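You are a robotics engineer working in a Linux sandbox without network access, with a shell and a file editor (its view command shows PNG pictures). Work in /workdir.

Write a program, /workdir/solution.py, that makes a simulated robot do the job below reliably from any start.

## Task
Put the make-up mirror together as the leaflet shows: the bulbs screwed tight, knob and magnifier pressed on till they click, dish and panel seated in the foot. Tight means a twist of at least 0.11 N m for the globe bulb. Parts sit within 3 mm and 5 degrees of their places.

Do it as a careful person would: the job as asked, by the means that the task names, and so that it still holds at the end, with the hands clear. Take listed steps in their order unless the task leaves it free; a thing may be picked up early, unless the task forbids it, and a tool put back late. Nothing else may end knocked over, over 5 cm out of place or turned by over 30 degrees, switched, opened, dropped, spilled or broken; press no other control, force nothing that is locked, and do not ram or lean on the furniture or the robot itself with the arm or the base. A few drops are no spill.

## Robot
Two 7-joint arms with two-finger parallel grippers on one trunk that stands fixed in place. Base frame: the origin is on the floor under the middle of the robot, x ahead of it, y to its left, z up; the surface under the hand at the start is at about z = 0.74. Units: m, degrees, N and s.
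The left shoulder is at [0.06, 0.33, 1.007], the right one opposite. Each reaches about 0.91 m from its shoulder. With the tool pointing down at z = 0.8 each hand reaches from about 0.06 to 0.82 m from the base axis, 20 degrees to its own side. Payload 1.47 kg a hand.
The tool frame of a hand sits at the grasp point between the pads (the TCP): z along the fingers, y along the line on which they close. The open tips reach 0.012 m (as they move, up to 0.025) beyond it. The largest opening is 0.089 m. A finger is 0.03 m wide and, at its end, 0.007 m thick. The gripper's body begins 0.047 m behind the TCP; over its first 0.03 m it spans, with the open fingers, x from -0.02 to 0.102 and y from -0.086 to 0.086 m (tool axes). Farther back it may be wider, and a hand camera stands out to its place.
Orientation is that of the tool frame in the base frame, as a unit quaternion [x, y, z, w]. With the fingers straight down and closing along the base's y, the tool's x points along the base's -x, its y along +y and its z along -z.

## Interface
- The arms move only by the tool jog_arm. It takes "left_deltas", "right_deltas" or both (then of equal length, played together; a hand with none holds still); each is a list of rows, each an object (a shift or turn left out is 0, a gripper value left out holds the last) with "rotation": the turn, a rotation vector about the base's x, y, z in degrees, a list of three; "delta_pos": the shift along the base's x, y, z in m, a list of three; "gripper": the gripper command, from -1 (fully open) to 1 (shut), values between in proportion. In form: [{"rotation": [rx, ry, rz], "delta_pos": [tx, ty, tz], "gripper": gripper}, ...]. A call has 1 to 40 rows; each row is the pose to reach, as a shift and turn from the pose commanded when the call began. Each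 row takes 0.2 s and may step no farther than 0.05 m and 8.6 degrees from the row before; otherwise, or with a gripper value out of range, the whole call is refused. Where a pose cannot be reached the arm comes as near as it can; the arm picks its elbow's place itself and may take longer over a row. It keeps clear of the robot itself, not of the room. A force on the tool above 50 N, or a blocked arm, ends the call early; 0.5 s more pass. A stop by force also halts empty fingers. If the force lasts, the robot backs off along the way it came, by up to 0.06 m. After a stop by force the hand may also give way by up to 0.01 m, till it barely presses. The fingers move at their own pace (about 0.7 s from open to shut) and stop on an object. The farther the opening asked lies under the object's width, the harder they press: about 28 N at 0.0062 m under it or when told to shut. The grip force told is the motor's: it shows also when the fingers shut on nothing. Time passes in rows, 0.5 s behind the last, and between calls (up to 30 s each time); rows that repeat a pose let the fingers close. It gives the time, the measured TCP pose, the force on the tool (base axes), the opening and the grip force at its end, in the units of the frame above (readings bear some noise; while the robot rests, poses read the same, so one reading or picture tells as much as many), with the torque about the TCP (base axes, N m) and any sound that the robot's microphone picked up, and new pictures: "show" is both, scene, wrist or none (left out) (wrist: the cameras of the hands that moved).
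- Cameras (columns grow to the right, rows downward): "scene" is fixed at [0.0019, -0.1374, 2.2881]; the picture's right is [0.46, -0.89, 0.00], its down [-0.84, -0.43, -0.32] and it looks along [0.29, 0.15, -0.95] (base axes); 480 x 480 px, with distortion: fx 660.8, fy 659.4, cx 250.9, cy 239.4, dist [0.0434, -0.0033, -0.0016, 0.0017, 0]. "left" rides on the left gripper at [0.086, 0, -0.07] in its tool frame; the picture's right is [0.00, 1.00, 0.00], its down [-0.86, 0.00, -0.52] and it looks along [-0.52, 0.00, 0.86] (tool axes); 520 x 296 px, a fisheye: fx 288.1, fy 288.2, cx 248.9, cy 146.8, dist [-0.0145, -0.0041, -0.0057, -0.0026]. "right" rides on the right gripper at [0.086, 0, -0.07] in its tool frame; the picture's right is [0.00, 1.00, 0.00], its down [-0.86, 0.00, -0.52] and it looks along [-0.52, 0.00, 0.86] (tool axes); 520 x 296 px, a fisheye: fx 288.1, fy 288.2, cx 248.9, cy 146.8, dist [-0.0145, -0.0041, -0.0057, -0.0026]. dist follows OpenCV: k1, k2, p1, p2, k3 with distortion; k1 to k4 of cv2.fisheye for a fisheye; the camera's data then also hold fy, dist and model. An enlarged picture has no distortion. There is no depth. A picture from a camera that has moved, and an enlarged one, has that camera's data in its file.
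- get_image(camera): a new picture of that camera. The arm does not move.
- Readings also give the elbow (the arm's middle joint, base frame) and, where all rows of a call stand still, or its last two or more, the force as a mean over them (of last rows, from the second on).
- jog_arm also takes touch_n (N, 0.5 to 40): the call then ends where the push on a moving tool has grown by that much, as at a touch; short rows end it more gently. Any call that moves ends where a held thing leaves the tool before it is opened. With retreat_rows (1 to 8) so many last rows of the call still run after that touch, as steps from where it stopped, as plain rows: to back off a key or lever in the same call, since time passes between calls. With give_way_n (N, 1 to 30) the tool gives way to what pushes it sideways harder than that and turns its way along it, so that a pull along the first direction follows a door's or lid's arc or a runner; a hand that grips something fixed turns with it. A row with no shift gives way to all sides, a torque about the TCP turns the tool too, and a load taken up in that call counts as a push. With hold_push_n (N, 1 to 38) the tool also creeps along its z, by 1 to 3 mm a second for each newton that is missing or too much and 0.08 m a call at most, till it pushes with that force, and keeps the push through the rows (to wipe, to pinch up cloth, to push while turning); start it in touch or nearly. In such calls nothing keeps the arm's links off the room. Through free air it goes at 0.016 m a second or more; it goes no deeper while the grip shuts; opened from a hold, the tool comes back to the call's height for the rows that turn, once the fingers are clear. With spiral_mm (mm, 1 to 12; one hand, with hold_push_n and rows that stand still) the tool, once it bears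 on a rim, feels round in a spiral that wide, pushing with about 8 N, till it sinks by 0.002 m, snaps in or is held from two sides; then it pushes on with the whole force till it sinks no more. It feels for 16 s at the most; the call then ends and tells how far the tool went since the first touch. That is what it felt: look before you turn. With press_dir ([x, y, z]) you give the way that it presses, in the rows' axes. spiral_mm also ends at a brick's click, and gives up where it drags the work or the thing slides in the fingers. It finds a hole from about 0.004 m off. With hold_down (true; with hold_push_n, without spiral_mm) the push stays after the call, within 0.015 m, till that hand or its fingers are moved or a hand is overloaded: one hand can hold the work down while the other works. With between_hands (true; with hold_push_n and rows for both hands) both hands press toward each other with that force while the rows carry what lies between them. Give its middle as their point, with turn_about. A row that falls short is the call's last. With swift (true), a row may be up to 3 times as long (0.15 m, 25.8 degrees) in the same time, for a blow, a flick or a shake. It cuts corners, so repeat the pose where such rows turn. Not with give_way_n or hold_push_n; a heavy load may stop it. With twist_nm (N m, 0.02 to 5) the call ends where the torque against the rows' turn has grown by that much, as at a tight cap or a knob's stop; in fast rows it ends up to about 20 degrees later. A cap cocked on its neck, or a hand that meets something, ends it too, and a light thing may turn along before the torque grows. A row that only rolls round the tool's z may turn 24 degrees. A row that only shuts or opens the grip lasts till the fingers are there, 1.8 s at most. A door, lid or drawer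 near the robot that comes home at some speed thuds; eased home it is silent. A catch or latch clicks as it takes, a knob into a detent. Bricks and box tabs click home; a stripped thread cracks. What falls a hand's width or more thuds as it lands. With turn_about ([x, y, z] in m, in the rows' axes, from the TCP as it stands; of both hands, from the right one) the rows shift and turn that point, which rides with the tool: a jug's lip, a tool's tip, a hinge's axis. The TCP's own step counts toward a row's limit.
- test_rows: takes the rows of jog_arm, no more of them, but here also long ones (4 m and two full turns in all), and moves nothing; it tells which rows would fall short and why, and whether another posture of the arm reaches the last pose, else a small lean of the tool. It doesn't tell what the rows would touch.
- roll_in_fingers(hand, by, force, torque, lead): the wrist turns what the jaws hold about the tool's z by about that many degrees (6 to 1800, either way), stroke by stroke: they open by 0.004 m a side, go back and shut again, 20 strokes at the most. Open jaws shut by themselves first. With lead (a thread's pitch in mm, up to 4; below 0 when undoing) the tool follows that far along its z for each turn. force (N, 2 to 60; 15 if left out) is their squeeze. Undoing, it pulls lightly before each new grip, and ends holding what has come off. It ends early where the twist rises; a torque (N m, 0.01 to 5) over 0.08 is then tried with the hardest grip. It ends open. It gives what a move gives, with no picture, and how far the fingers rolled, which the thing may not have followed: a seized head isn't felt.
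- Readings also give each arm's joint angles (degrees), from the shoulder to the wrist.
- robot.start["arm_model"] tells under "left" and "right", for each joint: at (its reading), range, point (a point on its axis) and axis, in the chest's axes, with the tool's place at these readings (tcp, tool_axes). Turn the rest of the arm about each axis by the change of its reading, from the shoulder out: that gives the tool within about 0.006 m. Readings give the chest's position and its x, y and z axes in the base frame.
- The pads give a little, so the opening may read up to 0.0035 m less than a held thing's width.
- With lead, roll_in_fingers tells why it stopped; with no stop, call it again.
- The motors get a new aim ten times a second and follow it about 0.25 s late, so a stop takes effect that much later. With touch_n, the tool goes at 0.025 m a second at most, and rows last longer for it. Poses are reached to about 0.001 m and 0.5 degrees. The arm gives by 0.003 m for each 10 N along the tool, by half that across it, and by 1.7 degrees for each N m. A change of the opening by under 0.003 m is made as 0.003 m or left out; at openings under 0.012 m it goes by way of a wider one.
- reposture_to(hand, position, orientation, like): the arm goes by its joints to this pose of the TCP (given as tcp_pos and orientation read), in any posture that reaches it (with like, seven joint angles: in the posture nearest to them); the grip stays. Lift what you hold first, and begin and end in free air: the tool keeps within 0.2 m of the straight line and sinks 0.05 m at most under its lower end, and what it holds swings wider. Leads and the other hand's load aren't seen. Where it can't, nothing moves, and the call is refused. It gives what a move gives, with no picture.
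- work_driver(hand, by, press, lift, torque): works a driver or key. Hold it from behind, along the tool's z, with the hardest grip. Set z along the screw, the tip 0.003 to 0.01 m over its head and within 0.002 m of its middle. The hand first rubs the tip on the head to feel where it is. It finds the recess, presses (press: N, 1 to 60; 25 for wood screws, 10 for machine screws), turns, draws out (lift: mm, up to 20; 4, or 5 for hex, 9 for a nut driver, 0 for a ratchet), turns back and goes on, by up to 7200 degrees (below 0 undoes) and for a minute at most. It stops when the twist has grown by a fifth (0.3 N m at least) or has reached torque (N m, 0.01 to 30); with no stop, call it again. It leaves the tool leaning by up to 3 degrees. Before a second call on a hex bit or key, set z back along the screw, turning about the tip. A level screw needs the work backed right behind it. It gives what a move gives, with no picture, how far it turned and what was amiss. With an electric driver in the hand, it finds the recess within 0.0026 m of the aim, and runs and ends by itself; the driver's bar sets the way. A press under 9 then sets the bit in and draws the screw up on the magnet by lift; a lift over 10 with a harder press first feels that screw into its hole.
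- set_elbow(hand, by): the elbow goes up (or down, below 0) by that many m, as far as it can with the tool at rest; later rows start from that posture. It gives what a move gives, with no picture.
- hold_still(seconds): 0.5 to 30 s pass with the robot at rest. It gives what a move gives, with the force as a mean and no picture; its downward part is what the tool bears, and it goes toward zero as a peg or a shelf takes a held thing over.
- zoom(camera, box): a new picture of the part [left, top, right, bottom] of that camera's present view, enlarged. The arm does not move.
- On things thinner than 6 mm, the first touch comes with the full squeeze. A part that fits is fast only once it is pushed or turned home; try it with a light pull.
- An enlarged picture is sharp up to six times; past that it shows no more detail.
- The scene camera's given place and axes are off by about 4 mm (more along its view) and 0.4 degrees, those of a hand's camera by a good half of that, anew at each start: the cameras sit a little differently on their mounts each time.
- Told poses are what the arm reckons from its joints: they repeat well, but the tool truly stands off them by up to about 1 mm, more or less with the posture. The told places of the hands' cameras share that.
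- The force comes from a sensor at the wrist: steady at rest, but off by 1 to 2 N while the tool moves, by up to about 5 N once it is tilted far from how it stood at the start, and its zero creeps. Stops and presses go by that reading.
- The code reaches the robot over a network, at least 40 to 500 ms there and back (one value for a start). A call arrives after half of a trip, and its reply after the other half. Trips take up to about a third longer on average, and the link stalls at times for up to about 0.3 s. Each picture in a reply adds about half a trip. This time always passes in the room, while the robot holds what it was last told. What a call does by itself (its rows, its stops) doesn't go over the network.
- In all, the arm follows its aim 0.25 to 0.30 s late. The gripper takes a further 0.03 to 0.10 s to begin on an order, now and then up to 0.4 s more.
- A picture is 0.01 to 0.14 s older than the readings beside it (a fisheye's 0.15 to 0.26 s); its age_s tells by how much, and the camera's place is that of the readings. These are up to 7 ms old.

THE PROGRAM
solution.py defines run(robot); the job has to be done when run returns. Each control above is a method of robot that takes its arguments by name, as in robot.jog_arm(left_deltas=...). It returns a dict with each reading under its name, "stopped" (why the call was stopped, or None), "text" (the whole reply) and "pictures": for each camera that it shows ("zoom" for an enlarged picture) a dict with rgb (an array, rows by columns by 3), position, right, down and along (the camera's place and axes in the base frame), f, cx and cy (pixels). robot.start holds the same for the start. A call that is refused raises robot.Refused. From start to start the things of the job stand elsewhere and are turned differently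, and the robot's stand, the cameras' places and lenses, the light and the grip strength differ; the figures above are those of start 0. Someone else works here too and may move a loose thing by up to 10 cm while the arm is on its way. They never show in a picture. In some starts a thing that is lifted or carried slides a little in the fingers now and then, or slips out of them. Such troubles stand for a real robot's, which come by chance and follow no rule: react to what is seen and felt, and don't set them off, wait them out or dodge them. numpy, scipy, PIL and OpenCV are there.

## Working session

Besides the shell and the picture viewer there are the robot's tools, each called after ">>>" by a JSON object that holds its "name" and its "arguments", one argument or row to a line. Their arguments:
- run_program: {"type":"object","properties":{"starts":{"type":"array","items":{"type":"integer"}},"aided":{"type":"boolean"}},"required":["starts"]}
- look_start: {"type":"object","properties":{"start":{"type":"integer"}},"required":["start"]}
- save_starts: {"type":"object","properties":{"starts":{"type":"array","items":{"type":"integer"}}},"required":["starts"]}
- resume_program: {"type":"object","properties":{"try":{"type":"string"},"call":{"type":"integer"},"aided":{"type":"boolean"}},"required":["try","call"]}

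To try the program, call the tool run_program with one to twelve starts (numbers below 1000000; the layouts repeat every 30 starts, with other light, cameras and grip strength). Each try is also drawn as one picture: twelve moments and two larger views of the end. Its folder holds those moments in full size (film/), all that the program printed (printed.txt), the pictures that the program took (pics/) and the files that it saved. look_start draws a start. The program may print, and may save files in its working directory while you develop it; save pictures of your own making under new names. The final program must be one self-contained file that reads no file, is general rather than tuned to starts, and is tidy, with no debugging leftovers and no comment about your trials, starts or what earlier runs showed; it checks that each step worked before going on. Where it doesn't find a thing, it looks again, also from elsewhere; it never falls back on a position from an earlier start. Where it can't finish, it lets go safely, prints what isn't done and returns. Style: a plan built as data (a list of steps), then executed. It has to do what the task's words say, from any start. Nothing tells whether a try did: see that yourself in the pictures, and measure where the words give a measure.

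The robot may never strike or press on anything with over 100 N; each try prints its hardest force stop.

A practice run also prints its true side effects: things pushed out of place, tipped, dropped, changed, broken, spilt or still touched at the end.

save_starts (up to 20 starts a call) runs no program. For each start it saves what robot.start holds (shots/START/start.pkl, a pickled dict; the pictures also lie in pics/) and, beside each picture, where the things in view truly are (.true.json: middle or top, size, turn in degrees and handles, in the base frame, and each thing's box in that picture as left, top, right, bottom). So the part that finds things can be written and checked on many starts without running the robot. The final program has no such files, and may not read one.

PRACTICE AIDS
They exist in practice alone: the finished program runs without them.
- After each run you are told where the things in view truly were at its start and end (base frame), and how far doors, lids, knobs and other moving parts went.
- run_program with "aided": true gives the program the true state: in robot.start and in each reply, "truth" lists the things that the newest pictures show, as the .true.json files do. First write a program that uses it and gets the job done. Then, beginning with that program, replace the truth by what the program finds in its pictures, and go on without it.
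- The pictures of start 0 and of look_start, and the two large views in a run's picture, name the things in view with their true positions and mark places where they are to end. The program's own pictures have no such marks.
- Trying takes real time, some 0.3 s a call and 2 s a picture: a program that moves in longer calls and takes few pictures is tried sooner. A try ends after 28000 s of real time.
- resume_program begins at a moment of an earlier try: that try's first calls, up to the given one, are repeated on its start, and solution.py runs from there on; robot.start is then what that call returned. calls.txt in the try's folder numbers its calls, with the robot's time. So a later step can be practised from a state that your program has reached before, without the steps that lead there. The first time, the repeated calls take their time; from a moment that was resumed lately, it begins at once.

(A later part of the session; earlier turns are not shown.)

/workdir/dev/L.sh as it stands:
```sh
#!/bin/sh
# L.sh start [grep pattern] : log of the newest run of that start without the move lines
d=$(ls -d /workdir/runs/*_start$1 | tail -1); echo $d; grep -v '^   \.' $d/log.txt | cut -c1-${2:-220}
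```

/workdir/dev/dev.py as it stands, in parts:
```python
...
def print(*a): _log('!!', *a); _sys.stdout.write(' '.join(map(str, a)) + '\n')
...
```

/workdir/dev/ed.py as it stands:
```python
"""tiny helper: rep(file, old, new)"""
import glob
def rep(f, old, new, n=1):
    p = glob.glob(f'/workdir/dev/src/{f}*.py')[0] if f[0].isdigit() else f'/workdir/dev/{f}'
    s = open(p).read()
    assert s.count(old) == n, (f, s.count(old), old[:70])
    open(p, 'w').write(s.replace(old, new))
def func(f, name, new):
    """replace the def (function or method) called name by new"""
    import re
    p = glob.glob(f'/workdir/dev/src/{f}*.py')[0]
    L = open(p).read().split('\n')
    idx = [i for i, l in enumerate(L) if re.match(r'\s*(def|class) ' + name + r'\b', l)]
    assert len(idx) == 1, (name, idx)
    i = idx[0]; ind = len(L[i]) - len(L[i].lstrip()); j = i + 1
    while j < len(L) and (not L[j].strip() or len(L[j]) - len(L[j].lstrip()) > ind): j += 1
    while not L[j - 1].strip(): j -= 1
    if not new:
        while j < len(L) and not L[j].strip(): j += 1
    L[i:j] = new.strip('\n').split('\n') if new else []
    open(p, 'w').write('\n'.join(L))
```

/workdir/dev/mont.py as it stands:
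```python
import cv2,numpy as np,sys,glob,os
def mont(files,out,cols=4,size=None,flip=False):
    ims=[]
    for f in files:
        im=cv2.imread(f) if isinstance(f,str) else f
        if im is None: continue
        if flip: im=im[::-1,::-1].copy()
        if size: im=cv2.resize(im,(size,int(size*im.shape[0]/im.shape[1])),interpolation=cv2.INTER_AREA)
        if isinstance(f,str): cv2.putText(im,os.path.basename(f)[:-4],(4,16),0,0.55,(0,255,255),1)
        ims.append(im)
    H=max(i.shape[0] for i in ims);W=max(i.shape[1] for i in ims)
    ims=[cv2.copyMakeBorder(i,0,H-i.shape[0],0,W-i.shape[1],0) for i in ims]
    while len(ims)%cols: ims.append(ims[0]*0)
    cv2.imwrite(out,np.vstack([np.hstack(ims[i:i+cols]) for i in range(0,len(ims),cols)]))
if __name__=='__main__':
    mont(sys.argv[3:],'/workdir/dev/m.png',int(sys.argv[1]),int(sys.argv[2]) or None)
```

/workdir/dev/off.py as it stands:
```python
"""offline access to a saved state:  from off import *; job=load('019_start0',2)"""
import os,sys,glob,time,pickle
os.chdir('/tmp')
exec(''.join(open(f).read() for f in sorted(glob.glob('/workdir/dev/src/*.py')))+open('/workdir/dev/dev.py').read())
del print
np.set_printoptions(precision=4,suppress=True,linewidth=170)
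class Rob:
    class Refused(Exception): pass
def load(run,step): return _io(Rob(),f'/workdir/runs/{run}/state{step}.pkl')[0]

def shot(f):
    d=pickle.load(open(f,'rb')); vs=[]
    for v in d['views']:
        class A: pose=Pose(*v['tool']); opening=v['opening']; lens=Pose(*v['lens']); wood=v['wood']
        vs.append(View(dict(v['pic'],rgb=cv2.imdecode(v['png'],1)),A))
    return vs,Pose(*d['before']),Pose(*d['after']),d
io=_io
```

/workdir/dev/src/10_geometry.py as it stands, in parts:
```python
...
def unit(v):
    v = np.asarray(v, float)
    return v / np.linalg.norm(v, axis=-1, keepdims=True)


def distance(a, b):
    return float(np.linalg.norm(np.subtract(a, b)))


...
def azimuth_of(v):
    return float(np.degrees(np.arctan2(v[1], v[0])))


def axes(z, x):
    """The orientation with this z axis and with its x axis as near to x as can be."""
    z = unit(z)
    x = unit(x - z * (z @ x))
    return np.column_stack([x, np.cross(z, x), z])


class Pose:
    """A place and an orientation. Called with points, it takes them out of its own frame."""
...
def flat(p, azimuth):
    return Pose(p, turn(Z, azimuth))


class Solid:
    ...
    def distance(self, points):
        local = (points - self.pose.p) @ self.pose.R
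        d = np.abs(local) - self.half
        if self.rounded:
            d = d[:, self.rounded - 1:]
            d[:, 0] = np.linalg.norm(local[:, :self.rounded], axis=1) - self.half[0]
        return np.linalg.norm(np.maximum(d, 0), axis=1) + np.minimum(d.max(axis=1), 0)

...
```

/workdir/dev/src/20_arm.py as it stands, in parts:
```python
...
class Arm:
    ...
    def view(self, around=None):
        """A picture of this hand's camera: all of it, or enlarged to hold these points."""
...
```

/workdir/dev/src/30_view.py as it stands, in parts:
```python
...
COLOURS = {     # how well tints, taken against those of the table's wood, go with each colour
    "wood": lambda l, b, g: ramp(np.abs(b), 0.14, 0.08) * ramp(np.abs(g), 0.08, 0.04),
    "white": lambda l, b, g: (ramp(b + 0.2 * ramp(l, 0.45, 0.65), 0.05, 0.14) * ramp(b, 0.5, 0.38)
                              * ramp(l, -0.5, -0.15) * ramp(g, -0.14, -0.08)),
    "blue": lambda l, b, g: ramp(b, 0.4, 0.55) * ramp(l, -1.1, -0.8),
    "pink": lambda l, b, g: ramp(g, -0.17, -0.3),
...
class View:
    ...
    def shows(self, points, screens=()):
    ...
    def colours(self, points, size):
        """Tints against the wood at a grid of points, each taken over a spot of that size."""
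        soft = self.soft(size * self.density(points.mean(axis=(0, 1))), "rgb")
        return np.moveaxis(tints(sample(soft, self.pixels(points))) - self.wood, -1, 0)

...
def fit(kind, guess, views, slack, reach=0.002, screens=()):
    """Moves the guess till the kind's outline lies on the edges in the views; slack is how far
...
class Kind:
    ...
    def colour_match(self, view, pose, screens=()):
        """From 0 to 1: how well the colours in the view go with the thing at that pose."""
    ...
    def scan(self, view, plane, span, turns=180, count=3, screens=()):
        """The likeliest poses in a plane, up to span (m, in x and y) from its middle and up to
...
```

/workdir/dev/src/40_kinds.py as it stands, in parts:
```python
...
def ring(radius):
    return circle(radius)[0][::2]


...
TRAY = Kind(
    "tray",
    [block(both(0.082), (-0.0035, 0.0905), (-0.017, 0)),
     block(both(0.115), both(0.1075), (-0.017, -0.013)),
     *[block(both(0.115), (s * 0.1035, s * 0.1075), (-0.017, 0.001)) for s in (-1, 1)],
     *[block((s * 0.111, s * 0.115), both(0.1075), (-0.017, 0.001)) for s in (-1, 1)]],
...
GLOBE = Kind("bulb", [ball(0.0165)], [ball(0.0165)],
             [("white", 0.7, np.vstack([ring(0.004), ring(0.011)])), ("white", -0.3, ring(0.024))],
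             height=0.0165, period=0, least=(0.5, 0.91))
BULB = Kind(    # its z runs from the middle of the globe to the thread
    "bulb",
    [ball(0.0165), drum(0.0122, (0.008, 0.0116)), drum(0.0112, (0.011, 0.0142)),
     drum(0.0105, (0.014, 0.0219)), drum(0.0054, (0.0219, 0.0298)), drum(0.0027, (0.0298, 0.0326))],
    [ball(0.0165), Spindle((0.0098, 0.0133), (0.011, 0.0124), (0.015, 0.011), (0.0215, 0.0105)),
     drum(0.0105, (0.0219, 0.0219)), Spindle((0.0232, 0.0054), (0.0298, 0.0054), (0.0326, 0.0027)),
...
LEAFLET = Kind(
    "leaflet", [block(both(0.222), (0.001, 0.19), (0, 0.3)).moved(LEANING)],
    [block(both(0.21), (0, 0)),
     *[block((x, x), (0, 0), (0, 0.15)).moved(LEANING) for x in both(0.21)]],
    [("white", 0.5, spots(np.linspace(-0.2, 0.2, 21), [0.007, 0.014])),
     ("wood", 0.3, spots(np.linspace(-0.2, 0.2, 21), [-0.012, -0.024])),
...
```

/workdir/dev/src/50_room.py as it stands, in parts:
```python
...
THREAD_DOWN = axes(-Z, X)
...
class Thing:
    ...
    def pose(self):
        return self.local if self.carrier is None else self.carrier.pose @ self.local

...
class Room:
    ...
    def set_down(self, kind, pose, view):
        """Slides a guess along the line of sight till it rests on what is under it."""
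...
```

```bash
cd /workdir/dev; ./L.sh 14 | sed -n '1,22p'; ls ../runs/030_start14/ | grep -E "v04(3|4|5)"; python3 mont.py 3 500 ../runs/030_start14/v04{32,37,44,59,64}*bulb*.jpg ../runs/030_start14/v0508*jpg
```

```text
/workdir/runs/030_start14
== step 0 find the parts at call 0 0s real 0
  stock 4s wall -0.512 panel [0.577 0.362 0.788] -91 foot [0.531 0.123 0.775] -46
  look  #21 knob [0.4697 -0.1809 0.7610] d [0.1 0.3 0.0] rot [0.00 0.00 1.00] m [0.73 0.73] seen [1.00]
  look  #22 dish [0.5357 -0.1810 0.7680] d [-1.4 0.8 0.0] rot [-0.0 -0.0 0.9] m [0.69 0.26 0.69] seen [1.00]
  look  #23 magnifier [0.6134 -0.1809 0.7580] d [-0.7 0.3 0.0] rot [0.00 0.00 1.00] m [0.80 0.28 0.80] seen [1.00]
  look  #24 bulb [0.4964 -0.3093 0.7565] d [-0.0 0.7 -0.0] rot [-0.06 -0.97 -0.22] m [0.32 0.35 0.34 0.36 0.36 0.70] seen [1.00]
  look  #25 bulb [0.6660 -0.1099 0.7565] d [3.7 1.4 -4.0] rot [-0.06 -0.07 -1.00] m [0.28 0.29 0.29 0.29 0.26 0.31] seen [1.00]
  look  #26 bulb [0.5957 -0.2907 0.7565] d [-5.9 -3.9 -0.0] rot [0.81 0.58 0.03] m [0.57 0.48 0.42 0.38 0.35 0.82] seen [1.00]
  stock 25s wall -0.512 tray [0.547 -0.125 0.757] -0 knob [0.470 -0.181 0.761] 0 dish [0.536 -0.181 0.768] -0 magnifier [0.613 -0.181 0.758] -0 bulb [0.485 -0.053 0.779] -180 bulb [0.547 -0.053 0.779] -180 bulb [0.496 -0
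  stock 6s wall -0.512 leaflet [0.806 0.027 0.740] -75
== step 1 stand the foot facing the robot at call 29 25s real 54
  look  #34 foot [0.5293 0.1226 0.7750] d [-2.1 -0.5 0.0] rot [0.0 0.0 0.1] m [0.95 0.95] seen [0.95]
  look  #37 foot [0.5297 0.1228 0.7750] d [0.4 0.2 0.0] rot [-0.0 -0.0 0.0] m [0.92 0.92] seen [0.88]
  look  #49 foot [0.5369 0.1331 0.7750] d [0.2 1.1 0.0] rot [0.0 -0.0 0.3] m [0.96 0.96] seen [0.88]
== step 2 put the knob on its shaft at call 50 66s real 102
  rate aim_camera 96 options cost 0.7 0.5s [-0.12 0.37 -0.92] [-0.71 0.62 0.34]
  look  #54 dish [0.5357 -0.1807 0.7680] d [0.1 0.3 -0.0] rot [0.0 0.0 0.2] m [0.83 0.27 0.83] seen [1.00]
  look  #55 knob [0.4698 -0.1808 0.7610] d [0.2 0.0 -0.0] rot [0.00 0.00 1.00] m [0.80 0.80] seen [1.00]
  rate take 1080 options cost 1.5 0.8s [0.00 0.00 -1.00] [-1.00 0.00 0.00]
  look  #60 knob [0.4700 -0.1812 0.7610] d [0.2 -0.4 -0.0] rot [0.00 0.00 1.00] m [0.80 0.80] seen [1.00]
  measure  #68 knob [0.4702 -0.1811 0.8260] d [0.6 -0.5 -0.1] rot [0.01 -0.01 1.00] m [0.96 0.96 0.96 0.38 0.96 0.96] seen [0.76]
v0432_lookFAIL_bulb0.jpg
v0437_lookFAIL_bulb0.jpg
v0444_look_bulb0.jpg
v0453_measure_panel0.jpg
v0453_measure_panel1.jpg
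v0458_look_magnifier0.jpg
v0459_lookFAIL_bulb0.jpg
```

View /workdir/dev/m.png

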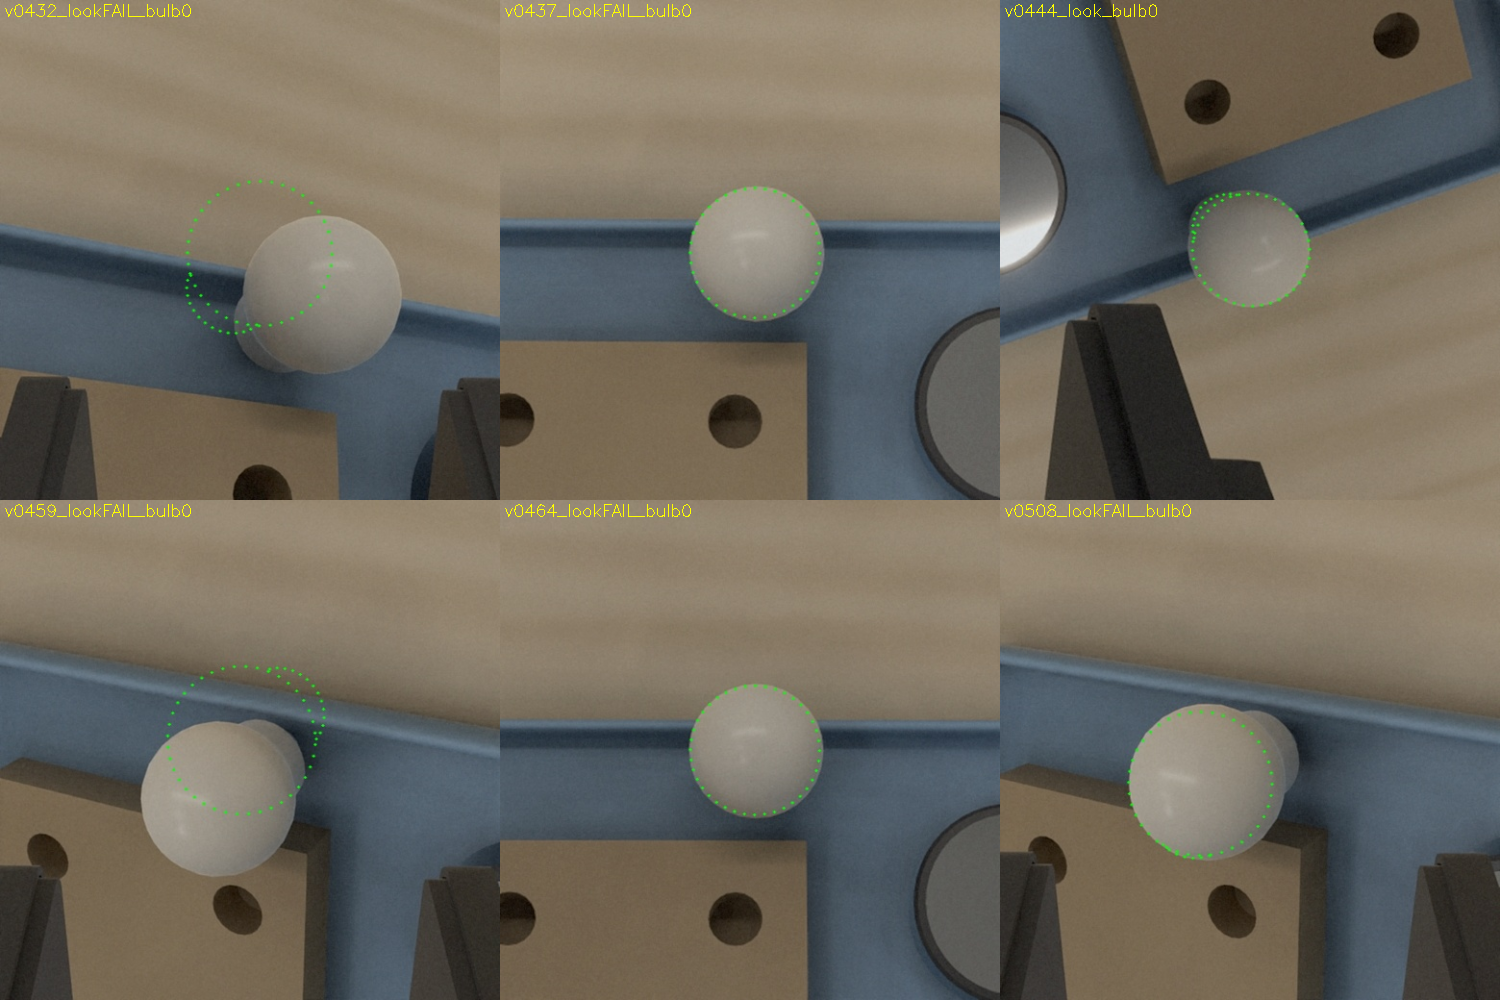

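```bash
cd /workdir/dev; for s in 0 2 11 6 7; do ./L.sh $s 200 | grep -B4 -A6 "the bulb is not where"; done; python3 mont.py 4 400 ../runs/030_start{0,2,11,6,7}/v*lookFAIL_bulb*.jpg
```

```text
  rate aim_camera 96 options cost 0.0 0.1s [0.04 0.07 -1.00] [0.00 -1.00 -0.07]
  look  #506 bulb [0.5466 -0.1368 0.7565] d [0.0 -0.2 -0.0] rot [-1.00 0.06 0.03] m [0.44 0.46 0.46 0.33 0.34 0.64] seen [1.00]
  rate take 480 options cost 0.8 0.2s [-0.00 0.00 -1.00] [1.00 -0.06 -0.00]
  look FAIL #511 bulb [0.5466 -0.1368 0.7565] d [0.0 0.0 0.0] rot [-1.00 0.06 0.03] m [0.02] seen [1.00]
!! screw in bulb 5: the bulb is not where it was
  look  #517 bulb [0.6144 -0.1524 0.7565] d [1.2 -0.5 -0.0] rot [-0.79 0.54 -0.30] m [0.32 0.30 0.32 0.32 0.29 0.49] seen [1.00]
  stock 2s wall -0.500 bulb [0.614 -0.152 0.756] 145
  rate aim_camera 48 options cost 1.7 0.3s [0.06 0.66 -0.75] [-0.96 -0.16 -0.22]
  rate aim_camera 48 options cost 1.2 0.2s [0.43 0.23 -0.87] [-0.90 0.11 -0.42]
  measure  #527 panel [0.5286 0.1310 0.8956] d [-1.0 0.1 -0.4] rot [-0.0 0.1 -0.4] m [0.80 0.80 0.81 0.20 0.25] seen [0.57]
  rate aim_camera 96 options cost 0.8 0.1s [0.37 -0.05 -0.93] [-0.02 -1.00 0.05]
== step 11 screw in bulb 5 at call 498 948s real 1322
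  rate aim_camera 96 options cost 1.1 0.2s [-0.21 -0.45 -0.87] [0.75 -0.64 0.14]
  look  #503 magnifier [0.4464 -0.1686 0.7580] d [-1.8 1.0 0.0] rot [0.00 0.00 1.00] m [0.88 0.88] seen [1.00]
  look FAIL #504 bulb [0.3569 -0.1635 0.7605] d [0.0 0.0 0.0] rot [0.09 -1.00 0.04] m [0.23 0.18 0.12] seen [1.00]
!! screw in bulb 5: the bulb is not where it was
  look  #509 bulb [0.3778 -0.1598 0.7605] d [-0.1 0.9 -0.0] rot [0.07 -1.00 0.03] m [0.41 0.57 0.56 0.35 0.32 0.67] seen [1.00]
  stock 2s wall -0.502 bulb [0.378 -0.160 0.760] -86
  rate aim_camera 48 options cost 1.4 0.3s [0.06 0.66 -0.75] [-0.96 -0.16 -0.22]
  rate aim_camera 48 options cost 1.2 0.2s [0.43 0.24 -0.87] [-0.90 0.12 -0.42]
  measure  #518 panel [0.5164 0.1399 0.8969] d [1.9 -0.1 1.1] rot [-0.0 0.2 -0.4] m [0.85 0.84 0.84 0.30 0.30] seen [0.62]
  rate aim_camera 96 options cost 0.5 0.1s [0.23 -0.36 -0.90] [-0.73 -0.68 0.09]
== step 4 seat the dish at call 105 172s real 205
  rate aim_camera 96 options cost 0.5 0.2s [-0.07 0.00 -1.00] [1.00 0.00 -0.07]
  look FAIL #109 bulb [0.5402 -0.2723 0.7565] d [0.0 0.0 0.0] rot [0.86 0.38 -0.34] m [0.62] seen [0.17]
  stock 0s wall -0.500
!! seat the dish: the bulb is not where it was
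  look  #114 bulb [0.5408 -0.2725 0.7565] d [-0.6 -0.2 -0.0] rot [0.85 0.38 -0.37] m [0.67 0.69 0.32 0.32 0.31 0.53] seen [1.00]
  stock 2s wall -0.500 bulb [0.541 -0.272 0.756] 24
  rate aim_camera 96 options cost 0.9 0.3s [0.28 0.00 -0.96] [0.96 0.00 0.28]
  look  #118 dish [0.6012 -0.2714 0.7640] d [-0.0 0.2 0.0] rot [-0.0 -0.0 0.1] m [0.76 0.76] seen [0.99]
  rate take 90 options cost 5.6 0.1s [0.00 0.00 -1.00] [0.46 0.89 0.00]
  look  #123 dish [0.6012 -0.2720 0.7640] d [0.0 -0.6 -0.0] rot [-0.0 0.0 -0.2] m [0.69 0.30 0.69] seen [1.00]
--
  tight after 1044
== step 11 screw in bulb 5 at call 545 940s real 1250
  rate aim_camera 96 options cost 0.8 0.2s [0.53 -0.72 -0.45] [0.51 -0.15 0.85]
  look FAIL #550 bulb [0.4809 -0.1804 0.7605] d [0.0 0.0 0.0] rot [-0.94 -0.33 0.02] m [0.21 0.06] seen [1.00]
!! screw in bulb 5: the bulb is not where it was
  look  #555 bulb [0.4756 -0.1610 0.7605] d [1.0 0.4 -0.0] rot [-0.94 -0.33 0.02] m [0.37 0.40 0.42 0.35 0.37 0.57] seen [1.00]
  stock 2s wall -0.500 bulb [0.476 -0.161 0.760] -161
  rate aim_camera 48 options cost 1.2 0.2s [-0.09 0.72 -0.69] [-0.97 -0.23 -0.11]
  rate aim_camera 48 options cost 1.1 0.1s [0.29 0.72 -0.63] [-0.93 0.36 -0.02]
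  measure  #563 panel [0.5533 0.1562 0.8962] d [0.0 0.3 0.6] rot [-0.1 0.3 -0.0] m [0.75 0.75 0.75 0.26 0.23] seen [0.58]
  rate aim_camera 96 options cost 1.1 0.2s [0.23 -0.03 -0.97] [0.01 1.00 -0.03]
  look FAIL #102 bulb [0.4315 -0.2456 0.7605] d [0.0 0.0 0.0] rot [-0.33 0.95 0.01] m [0.26 0.10] seen [1.00]
  look  #103 magnifier [0.5921 -0.2572 0.7540] d [-1.4 -1.2 0.0] rot [0.00 0.00 1.00] m [0.88 0.88] seen [1.00]
  look FAIL #104 bulb [0.4423 -0.2337 0.7605] d [0.0 0.0 0.0] rot [-0.00 -0.00 -1.00] m [0.27 0.29] seen [1.00]
  stock 1s wall -0.533
!! seat the dish: the bulb is not where it was
  look  #109 bulb [0.4500 -0.2394 0.7605] d [0.2 -0.3 -0.0] rot [-0.32 0.95 -0.02] m [0.47 0.46 0.47 0.42 0.37 0.68] seen [1.00]
  stock 2s wall -0.533 bulb [0.450 -0.239 0.760] 109
  rate aim_camera 96 options cost 0.3 0.2s [-0.28 0.00 -0.96] [-0.96 0.00 0.28]
  look  #113 bulb [0.4499 -0.2396 0.7605] d [-0.1 -0.2 -0.0] rot [-0.32 0.95 0.01] m [0.47 0.51 0.41 0.44 0.43 0.63] seen [1.00]
  look  #114 dish [0.5084 -0.2210 0.7680] d [-0.6 0.5 0.0] rot [-0.0 0.0 0.8] m [0.81 0.33 0.81] seen [1.00]
  rate take 90 options cost 0.9 0.1s [0.00 0.00 -1.00] [-0.21 0.98 0.00]
== step 4 seat the dish at call 108 162s real 200
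  rate aim_camera 96 options cost 0.4 0.3s [-0.07 0.00 -1.00] [1.00 0.00 -0.07]
  look FAIL #112 bulb [0.6375 -0.1499 0.7605] d [0.0 0.0 0.0] rot [-0.25 0.97 0.01] m [0.10 0.15 0.10] seen [1.00]
  stock 0s wall -0.500
!! seat the dish: the bulb is not where it was
  look  #117 bulb [0.6180 -0.1549 0.7605] d [0.1 -0.9 -0.0] rot [-0.24 0.97 -0.00] m [0.50 0.53 0.44 0.36 0.47 0.63] seen [1.00]
  stock 2s wall -0.500 bulb [0.618 -0.155 0.760] 104
  rate aim_camera 96 options cost 0.5 0.2s [-0.28 0.00 -0.96] [-0.96 0.00 0.28]
  look  #121 dish [0.5652 -0.1583 0.7680] d [0.3 -0.0 0.0] rot [0.0 0.0 0.3] m [0.79 0.78] seen [0.89]
  rate take 90 options cost 1.6 0.1s [0.00 0.00 -1.00] [-0.78 0.62 0.00]
  look  #126 dish [0.5653 -0.1582 0.7680] d [0.1 0.1 0.0] rot [-0.0 -0.0 -0.2] m [0.82 0.82] seen [1.00]
```

View /workdir/dev/m.png

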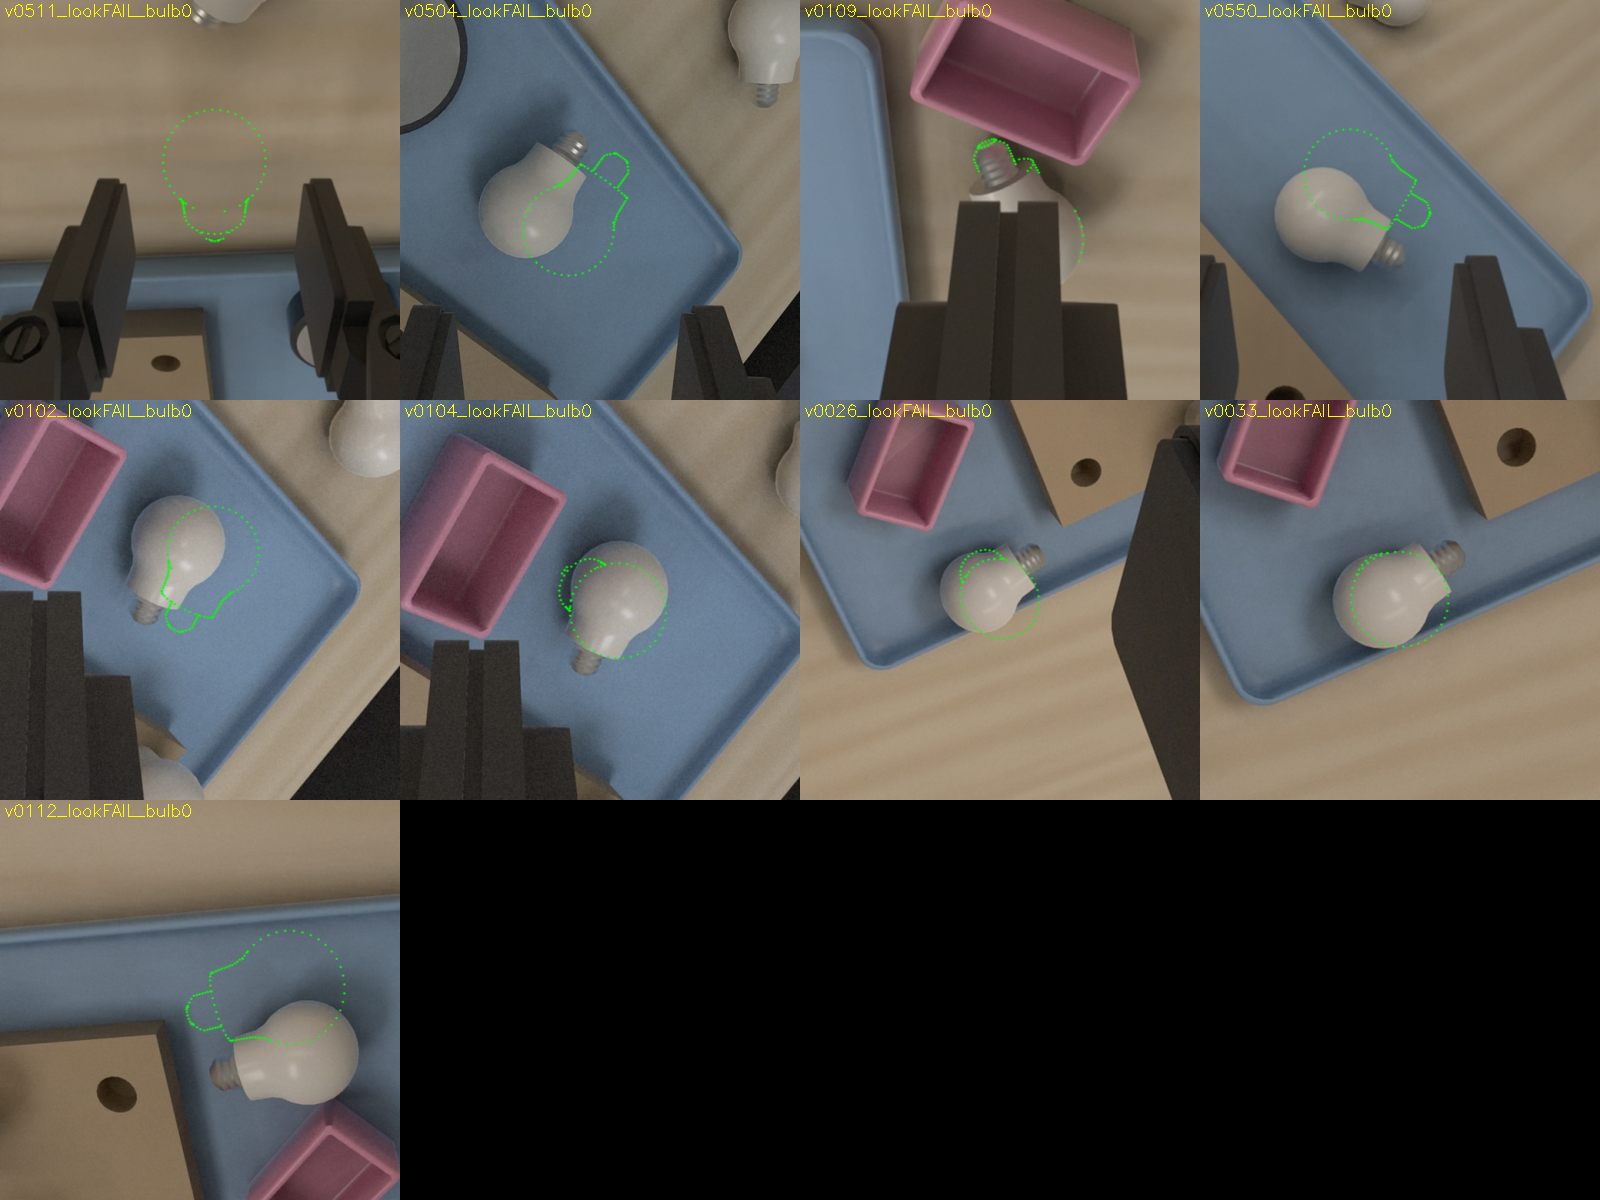

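```bash
cd /workdir/dev; cat > t30.py <<'EOF'
from off import *
out=[]
for f in sorted(glob.glob('/workdir/runs/0[23][09]_*/p*_look_bulb.pkl')):
    vs,b,a,d=shot(f)
    v=vs[-1]
    ray=unit(a.p-v.camera.p)
    if v.shows(a.p[None]+ring(0.0165)).mean()<0.3: continue
    g=fit(GLOBE,Pose(a.p,axes(ray,X+0.3*Y)),[v],[0.005,0.005,0.02,0,0,0],0.002)
    out.append((f[14:],a.p[2],1000*(g.pose.p[2]-a.p[2]),distance(a.p,v.camera.p),g.match,g.seen, ray[2]))
import collections
A=np.array([o[1:] for o in out]); print(len(A))
for lo,hi in((0,.12),(.12,.2),(.2,.3),(.3,.6)):
    m=(A[:,2]>lo)&(A[:,2]<=hi)&(A[:,3]>0.5)
    if m.any(): print(lo,hi,m.sum(),np.percentile(A[m,1],[0,2,10,50,90,98,100]).round(1), 'match',np.percentile(A[m,3],[2,10,50]).round(2))
for o in out:
    if abs(o[2])>5 and o[4]>.5: print(o[0],*['%.3f'%x for x in o[1:]])
EOF
python3 t30.py
```

```text
373
0.12 0.2 166 [-1.9 -1.4 -0.9 -0.3  0.3  0.5  1.8] match [0.62 0.66 0.82]
0.2 0.3 91 [-2.  -1.6 -1.1 -0.5  0.2  3.9 15.7] match [0.66 0.68 0.72]
0.3 0.6 93 [-2.7 -2.6 -1.8 -0.6 14.5 17.4 19.4] match [0.67 0.7  0.73]
029_start14/p0025_look_bulb.pkl 0.757 19.368 0.535 0.790 1.000 -0.754
029_start5/p0023_look_bulb.pkl 0.757 15.146 0.505 0.673 0.750 -0.801
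030_start14/p0025_look_bulb.pkl 0.757 18.249 0.534 0.792 1.000 -0.754
030_start14/p0437_look_bulb.pkl 0.761 14.803 0.409 0.950 1.000 -0.978
030_start14/p0444_look_bulb.pkl 0.761 14.977 0.447 0.860 1.000 -0.893
030_start14/p0464_look_bulb.pkl 0.761 14.289 0.411 0.940 1.000 -0.973
030_start14/p0471_look_bulb.pkl 0.761 14.313 0.447 0.887 1.000 -0.894
030_start14/p0489_look_bulb.pkl 0.761 14.038 0.411 0.943 1.000 -0.973
030_start14/p0496_look_bulb.pkl 0.761 15.074 0.446 0.882 1.000 -0.894
030_start14/p0508_look_bulb.pkl 0.761 15.560 0.249 0.921 1.000 -0.791
030_start14/p0513_look_bulb.pkl 0.761 14.610 0.415 0.949 1.000 -0.962
030_start14/p0520_look_bulb.pkl 0.761 14.485 0.447 0.888 1.000 -0.894
030_start14/p0539_look_bulb.pkl 0.761 14.111 0.412 0.939 1.000 -0.973
030_start14/p0546_look_bulb.pkl 0.761 14.366 0.446 0.871 1.000 -0.894
030_start14/p0559_look_bulb.pkl 0.761 15.695 0.240 0.809 1.000 -0.813
030_start14/p0564_look_bulb.pkl 0.761 14.136 0.411 0.953 1.000 -0.973
030_start14/p0571_look_bulb.pkl 0.761 14.324 0.447 0.892 1.000 -0.894
030_start14/p0590_look_bulb.pkl 0.761 14.080 0.412 0.946 1.000 -0.972
030_start14/p0597_look_bulb.pkl 0.761 14.983 0.447 0.883 1.000 -0.892
030_start5/p0023_look_bulb.pkl 0.757 17.229 0.505 0.703 0.725 -0.802
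```

```bash
cd /workdir/dev; cat > t31.py <<'EOF'
from off import *
for f in ['030_start6/p0104','030_start7/p0026','030_start7/p0033','030_start5/p0023','030_start6/p0102']:
    f=glob.glob('/workdir/runs/'+f+'*')[0]
    vs,b,a,d=shot(f); v=vs[-1]
    print(f, b.p, a.p, 'ray', unit(b.p-v.camera.p))
    for g in GLOBE.scan(v,flat(b.p,0),0.012,180,4)+[b]:
        for R in (np.eye(3),axes(g.p-v.camera.p,X)):
            s=fit(GLOBE,Pose(g.p,R),[v],[0.005,0.005,0,0,0,0],0.003)
            print('  ',(1000*(g.p-b.p)).round(1),(1000*(s.pose.p-b.p)).round(1),'m %.2f col %.2f'%(s.match,GLOBE.colour_match(v,s.pose)), [round(float(COLOURS[c](*v.colours(s.pose(p)[None],0.00075)).mean()),2) for c,w,p in GLOBE.colours])
EOF
python3 t31.py; python3 mont.py 3 500 ../runs/030_start5/v002[234]*.jpg
```

```text
/workdir/runs/030_start6/p0104_look_bulb.pkl [ 0.4423 -0.2337  0.7605] [ 0.4423 -0.2337  0.7605] ray [-0.7045 -0.0326 -0.709 ]
   [-3.  0.  0.] [-0.6  0.1 -0. ] m 0.27 col 0.99 [1.0, 0.03]
   [-3.  0.  0.] [-1.6  0.2 -1.4] m 0.26 col 0.94 [0.92, 0.02]
   [0. 0. 0.] [ 0.9  0.6 -0. ] m 0.29 col 0.99 [1.0, 0.02]
   [0. 0. 0.] [ 0.5  0.7 -0.6] m 0.28 col 0.94 [0.92, 0.02]
/workdir/runs/030_start7/p0026_look_bulb.pkl [ 0.6438 -0.1422  0.7605] [ 0.6438 -0.1422  0.7605] ray [ 0.6127  0.1128 -0.7822]
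   [-3.  -1.5  0. ] [-4.8 -1.8  0. ] m 0.32 col 0.97 [1.0, 0.09]
   [-3.  -1.5  0. ] [-5.1 -2.2 -1.7] m 0.33 col 0.99 [1.0, 0.04]
   [0. 0. 0.] [-0.1 -0.6 -0. ] m 0.29 col 0.90 [0.94, 0.2]
   [0. 0. 0.] [-0.1 -0.7 -0.2] m 0.27 col 0.88 [0.86, 0.06]
/workdir/runs/030_start7/p0033_look_bulb.pkl [ 0.6387 -0.1434  0.7605] [ 0.6387 -0.1434  0.7605] ray [ 0.3654  0.1281 -0.922 ]
   [0. 0. 0.] [-0.6 -1.6  0. ] m 0.33 col 0.97 [1.0, 0.08]
   [0. 0. 0.] [-0.3 -1.8 -0.4] m 0.36 col 0.99 [1.0, 0.04]
   [0. 0. 0.] [-0.6 -1.6  0. ] m 0.33 col 0.97 [1.0, 0.08]
   [0. 0. 0.] [-0.3 -1.8 -0.4] m 0.36 col 0.99 [1.0, 0.04]
/workdir/runs/030_start5/p0023_look_bulb.pkl [ 0.5538 -0.403   0.7565] [ 0.556  -0.403   0.7565] ray [ 0.4381 -0.4032 -0.8034]
   [6. 0. 0.] [ 3.8 -0.6  0. ] m 0.41 col 0.97 [1.0, 0.2]
   [6. 0. 0.] [ 4.2 -0.9 -0.6] m 0.41 col 1.00 [1.0, 0.04]
   [0. 0. 0.] [ 2.2 -0.   0. ] m 0.58 col 0.96 [1.0, 0.19]
   [0. 0. 0.] [1.8 0.3 0.8] m 0.62 col 1.00 [1.0, 0.01]
/workdir/runs/030_start6/p0102_look_bulb.pkl [ 0.4315 -0.2456  0.7605] [ 0.4315 -0.2456  0.7605] ray [-0.7211 -0.0715 -0.6892]
   [ 7.5 12.   0. ] [ 9.9 12.  -0. ] m 0.22 col 0.98 [1.0, 0.07]
   [ 7.5 12.   0. ] [ 9.  12.3 -1.5] m 0.22 col 0.96 [0.95, 0.02]
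   [0. 0. 0.] [ 1.2 -4.3 -0. ] m 0.13 col 0.62 [0.58, 0.26]
   [0. 0. 0.] [ 0.9 -4.2 -0.5] m 0.14 col 0.63 [0.55, 0.17]
```

View /workdir/dev/m.png

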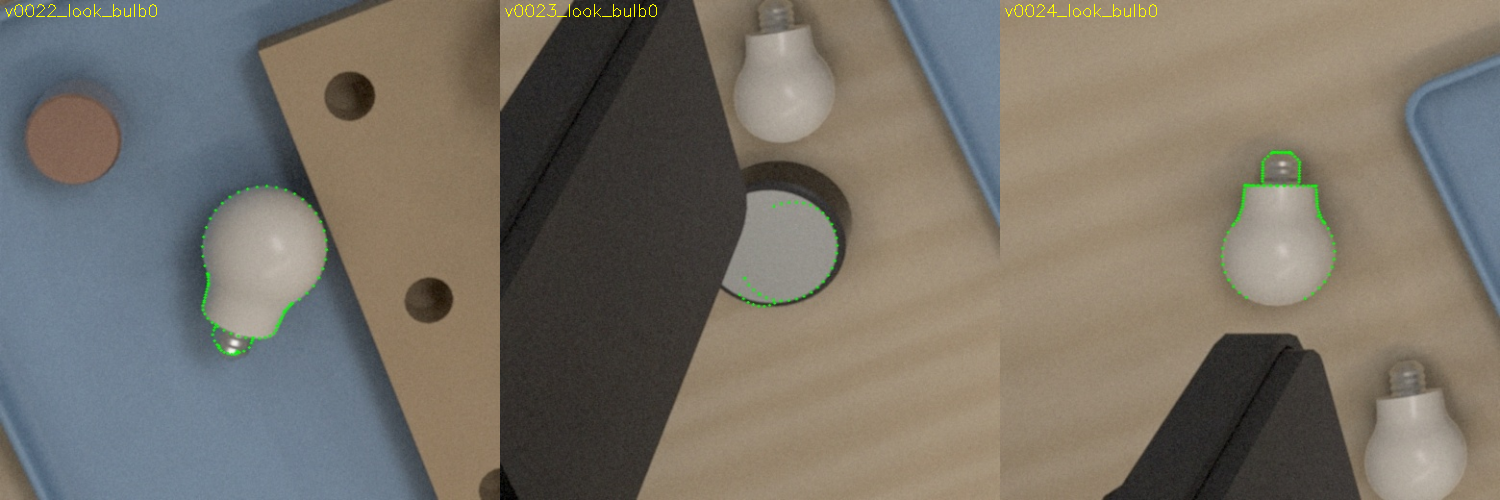

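```bash
cd /workdir/dev; cp -r src src_030; python3 - <<'EOF'
from ed import *
func('50','identify','''
    def identify(self, thing, view, around, span, screens, expected=False):
        """The pose of a thing that lies within span of a place in the view, or None. Where it
        is expected, the hand may hide more of it and shade its colours."""
        kind = GLOBE if thing.kind is BULB else thing.kind
        facing, turns = {LEAFLET: (-90, 40), TRAY: (0, 30)}.get(kind, (0, 180))
        guesses, good = kind.scan(view, flat(around, facing), span, turns, 4, screens), []
        if kind is LEAFLET:     # only its sides tell where along its lower edge it stands
            guesses = [guess @ Pose(by * X) for guess in guesses[:2]
                       for by in np.arange(-0.096, 0.1, 0.008)]
        if expected:
            guesses.append(flat(thing.pose.p, azimuth_of(thing.pose.x)))
        slack = [0.005, 0.005, 0, 0, 0, 5 if kind.period else 0]
        shown = 0.3 if expected else 0.7 if kind is LEAFLET else 0.55
        for guess in guesses:
            found = fit(kind, self.set_down(kind, guess, view), [view], slack, 0.003, screens)
            colours = kind.colour_match(view, found.pose, screens)
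            colours += expected * 5 * max(0.0, found.match - kind.least[0])
            if (found.seen > shown and colours > kind.least[1]
                    and found.match > kind.least[0] * (0.85 if expected else 1)):
                good.append(found)
        if not good:
            return None
        pose = max(good, key=lambda found: found.evidence).pose
        return Pose(pose.p, THREAD_DOWN) if kind is GLOBE else pose

    def find_globe(self, view, around, screens):
        """The middle of the globe near a place in an enlarged view, or None. Its size tells
        whether it rests on its side or is higher up."""
        plane = Pose(around, axes(view.camera.p - around, X))
        found = max((fit(GLOBE, guess, [view], [0.005, 0.005, 0.012, 0, 0, 0], 0.003, screens)
                     for guess in (plane, *GLOBE.scan(view, plane, 0.024, screens=screens))),
                    key=lambda found: found.evidence)
        resting = self.set_down(GLOBE, found.pose, view).p
        raised = found.pose.p[2] - resting[2]
        if (found.seen < 0.3 or GLOBE.colour_match(view, found.pose, screens) < 0.6
                or found.match < (0.5 if raised < 0.005 else 0.72) or not -0.006 < raised < 0.024):
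            return None
        return resting if raised < 0.005 else found.pose.p
''')
EOF
cat > t32.py <<'EOF'
from off import *
rows=[]
for run in sorted(glob.glob('/workdir/runs/0[23][089]_*')):
    name=os.path.basename(run)
    if name[:3] in('020',): continue
    try: job=load(name,1)
    except Exception as e: print(name,'no state'); continue
    room=job.room
    for f in sorted(glob.glob(run+'/p*_look_bulb.pkl')):
        vs,b,a,d=shot(f); v=vs[-1]
        fail=bool(glob.glob(f.replace('/p0','/v0').replace('_look_bulb.pkl','_lookFAIL*')))
        p=room.find_globe(v,b.p,[])
        if p is None:
            if not fail: print('LOST',f[14:],a.p)
            else: print('  both fail',f[14:])
        elif fail: print('  gained',f[14:],p,(1000*(p-b.p)).round(1))
        else:
            e=1000*(p-a.p); rows.append(np.linalg.norm(e))
            if rows[-1]>1.5: print('DIFF',f[14:],a.p,e.round(1),len(vs))
print(len(rows),np.percentile(rows,[50,90,99]))
EOF
python3 t32.py
```

```text
  both fail 028_start11/p0096_look_bulb.pkl
  gained 028_start11/p0516_look_bulb.pkl [ 0.4753 -0.1611  0.7605] [-5.6 19.3  0. ]
LOST 028_start12/p0181_look_bulb.pkl [ 0.5975 -0.0442  0.7795]
DIFF 028_start12/p0520_look_bulb.pkl [ 0.6857 -0.1641  0.7549] [ 0.2 -0.1  1.6] 2
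  gained 028_start12/p0677_look_bulb.pkl [ 0.5958 -0.1483  0.7605] [ 2. 23.  0.]
  gained 028_start12/p0720_look_bulb.pkl [ 0.4674 -0.3123  0.7565] [ -8.2 -22.7   0.6]
  both fail 028_start2/p0657_look_bulb.pkl
LOST 028_start2/p0681_look_bulb.pkl [ 0.2771 -0.2574  0.7568]
  both fail 028_start3/p0023_look_bulb.pkl
  both fail 028_start3/p0032_look_bulb.pkl
LOST 028_start3/p0441_look_bulb.pkl [ 0.578  -0.1441  0.7607]
  gained 028_start3/p0533_look_bulb.pkl [ 0.4679 -0.1616  0.7605] [ 4.7 19.3  0. ]
028_start5 no state
  both fail 028_start7/p0024_look_bulb.pkl
  both fail 028_start7/p0034_look_bulb.pkl
LOST 028_start9/p0414_look_bulb.pkl [ 0.544  -0.2484  0.7567]
LOST 029_start13/p0412_look_bulb.pkl [ 0.3856 -0.0976  0.7795]
  gained 029_start13/p0490_look_bulb.pkl [ 0.3813 -0.1418  0.7605] [-5.2 21.1  0. ]
LOST 029_start13/p0513_look_bulb.pkl [ 0.3807 -0.1424  0.7602]
DIFF 029_start14/p0025_look_bulb.pkl [ 0.6669 -0.1095  0.7565] [-16.9  -5.   19. ] 1
LOST 029_start15/p0708_look_bulb.pkl [ 0.3824 -0.3105  0.7566]
LOST 029_start17/p0220_look_bulb.pkl [ 0.3776 -0.0623  0.7795]
LOST 029_start17/p0304_look_bulb.pkl [ 0.439  -0.0679  0.7795]
LOST 029_start17/p0458_look_bulb.pkl [ 0.3726 -0.1199  0.7795]
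DIFF 029_start17/p0673_look_bulb.pkl [ 0.3665 -0.2843  0.7543] [ 0.2 -0.1  2.2] 2
  both fail 029_start18/p0023_look_bulb.pkl
LOST 029_start18/p0555_look_bulb.pkl [ 0.6907 -0.3061  0.7568]
DIFF 029_start18/p0605_look_bulb.pkl [ 0.7511 -0.2427  0.7582] [-0.5  0.1 -1.7] 2
LOST 029_start18/p0850_look_bulb.pkl [ 0.6006 -0.3946  0.7568]
  gained 029_start19/p0091_look_bulb.pkl [ 0.4757 -0.2145  0.7605] [-17.8  -2.8   0. ]
LOST 029_start19/p0659_look_bulb.pkl [ 0.5395 -0.3056  0.7561]
  both fail 029_start3/p0025_look_bulb.pkl
  both fail 029_start3/p0033_look_bulb.pkl
LOST 029_start3/p0317_look_bulb.pkl [ 0.436  -0.0527  0.7795]
LOST 029_start3/p0478_look_bulb.pkl [ 0.5774 -0.1443  0.7604]
LOST 029_start5/p0023_look_bulb.pkl [ 0.5557 -0.4034  0.7565]
  both fail 029_start7/p0026_look_bulb.pkl
  both fail 029_start7/p0033_look_bulb.pkl
  both fail 029_start7/p0115_look_bulb.pkl
  both fail 030_start0/p0511_look_bulb.pkl
  both fail 030_start11/p0109_look_bulb.pkl
LOST 030_start11/p0228_look_bulb.pkl [ 0.5599 -0.052   0.7795]
  gained 030_start11/p0550_look_bulb.pkl [ 0.475  -0.161   0.7605] [-5.9 19.4  0. ]
LOST 030_start11/p0572_look_bulb.pkl [ 0.4754 -0.1614  0.7606]
DIFF 030_start14/p0025_look_bulb.pkl [ 0.666  -0.1099  0.7565] [-16.   -4.7  18. ] 1
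LOST 030_start14/p0026_look_bulb.pkl [ 0.5957 -0.2907  0.7565]
LOST 030_start14/p0181_look_bulb.pkl [ 0.6099 -0.0529  0.7795]
  gained 030_start14/p0432_look_bulb.pkl [ 0.6496 -0.1151  0.7755] [-16.5  -5.3  19. ]
  gained 030_start14/p0437_look_bulb.pkl [ 0.6495 -0.1142  0.7753] [-3.4 -0.3 14.8]
DIFF 030_start14/p0444_look_bulb.pkl [ 0.6562 -0.1107  0.7605] [-7.4 -4.  15. ] 1
  gained 030_start14/p0459_look_bulb.pkl [ 0.6489 -0.1134  0.776 ] [-7.3 -2.6 15.5]
  gained 030_start14/p0464_look_bulb.pkl [ 0.6499 -0.1144  0.7747] [-3.6 -0.1 14.2]
DIFF 030_start14/p0471_look_bulb.pkl [ 0.6559 -0.1108  0.7605] [-6.9 -3.8 14.3] 1
  gained 030_start14/p0484_look_bulb.pkl [ 0.6484 -0.1149  0.7755] [-7.5 -4.1 15. ]
  gained 030_start14/p0489_look_bulb.pkl [ 0.65   -0.1139  0.7745] [-3.3 -0.1 14. ]
DIFF 030_start14/p0496_look_bulb.pkl [ 0.6564 -0.1105  0.7605] [-7.3 -4.  15. ] 1
  gained 030_start14/p0508_look_bulb.pkl [ 0.6493 -0.1135  0.776 ] [-7.1 -3.  15.5]
  gained 030_start14/p0513_look_bulb.pkl [ 0.6491 -0.1149  0.7751] [-3.7  0.5 14.6]
DIFF 030_start14/p0520_look_bulb.pkl [ 0.6563 -0.1107  0.7605] [-7.1 -3.8 14.5] 1
  gained 030_start14/p0534_look_bulb.pkl [ 0.6484 -0.1152  0.7752] [-7.9 -4.5 14.7]
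  gained 030_start14/p0539_look_bulb.pkl [ 0.6502 -0.1143  0.7746] [-3.6 -0.2 14.1]
DIFF 030_start14/p0546_look_bulb.pkl [ 0.656  -0.1111  0.7605] [-6.9 -3.7 14.3] 1
  gained 030_start14/p0559_look_bulb.pkl [ 0.6493 -0.1149  0.7761] [-6.7 -3.8 15.6]
  gained 030_start14/p0564_look_bulb.pkl [ 0.65   -0.114   0.7745] [-3.5 -0.2 14. ]
DIFF 030_start14/p0571_look_bulb.pkl [ 0.6561 -0.1109  0.7605] [-6.9 -3.8 14.4] 1
  gained 030_start14/p0585_look_bulb.pkl [ 0.6485 -0.1149  0.7755] [-7.7 -4.  15. ]
  gained 030_start14/p0590_look_bulb.pkl [ 0.6499 -0.1138  0.7746] [-3.5 -0.  14.1]
DIFF 030_start14/p0597_look_bulb.pkl [ 0.6562 -0.1109  0.7605] [-7.3 -3.9 14.9] 1
  gained 030_start14/p0611_look_bulb.pkl [ 0.6487 -0.1149  0.7755] [-7.5 -4.  15. ]
LOST 030_start16/p0436_look_bulb.pkl [ 0.5381 -0.1778  0.7564]
DIFF 030_start16/p0740_look_bulb.pkl [ 0.5482 -0.3488  0.7582] [ 0.1  0.1 -1.7] 2
  both fail 030_start18/p0022_look_bulb.pkl
LOST 030_start18/p0033_look_bulb.pkl [ 0.6915 -0.3069  0.7565]
LOST 030_start18/p0519_look_bulb.pkl [ 0.6909 -0.3066  0.7565]
  gained 030_start2/p0504_look_bulb.pkl [ 0.3762 -0.159   0.7605] [19.3  4.5  0. ]
LOST 030_start2/p0697_look_bulb.pkl [ 0.3396 -0.2775  0.7562]
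LOST 030_start4/p0032_look_bulb.pkl [ 0.615  -0.0767  0.7565]
LOST 030_start5/p0023_look_bulb.pkl [ 0.556  -0.403   0.7565]
  gained 030_start6/p0102_look_bulb.pkl [ 0.4483 -0.2396  0.7605] [16.8  6.   0. ]
  gained 030_start6/p0104_look_bulb.pkl [ 0.4484 -0.2396  0.7605] [ 6.1 -5.9  0. ]
  both fail 030_start7/p0026_look_bulb.pkl
  both fail 030_start7/p0033_look_bulb.pkl
  both fail 030_start7/p0112_look_bulb.pkl
LOST 030_start7/p0204_look_bulb.pkl [ 0.5973 -0.0323  0.7795]
455 [ 0.0271  0.3844 16.7879]
```

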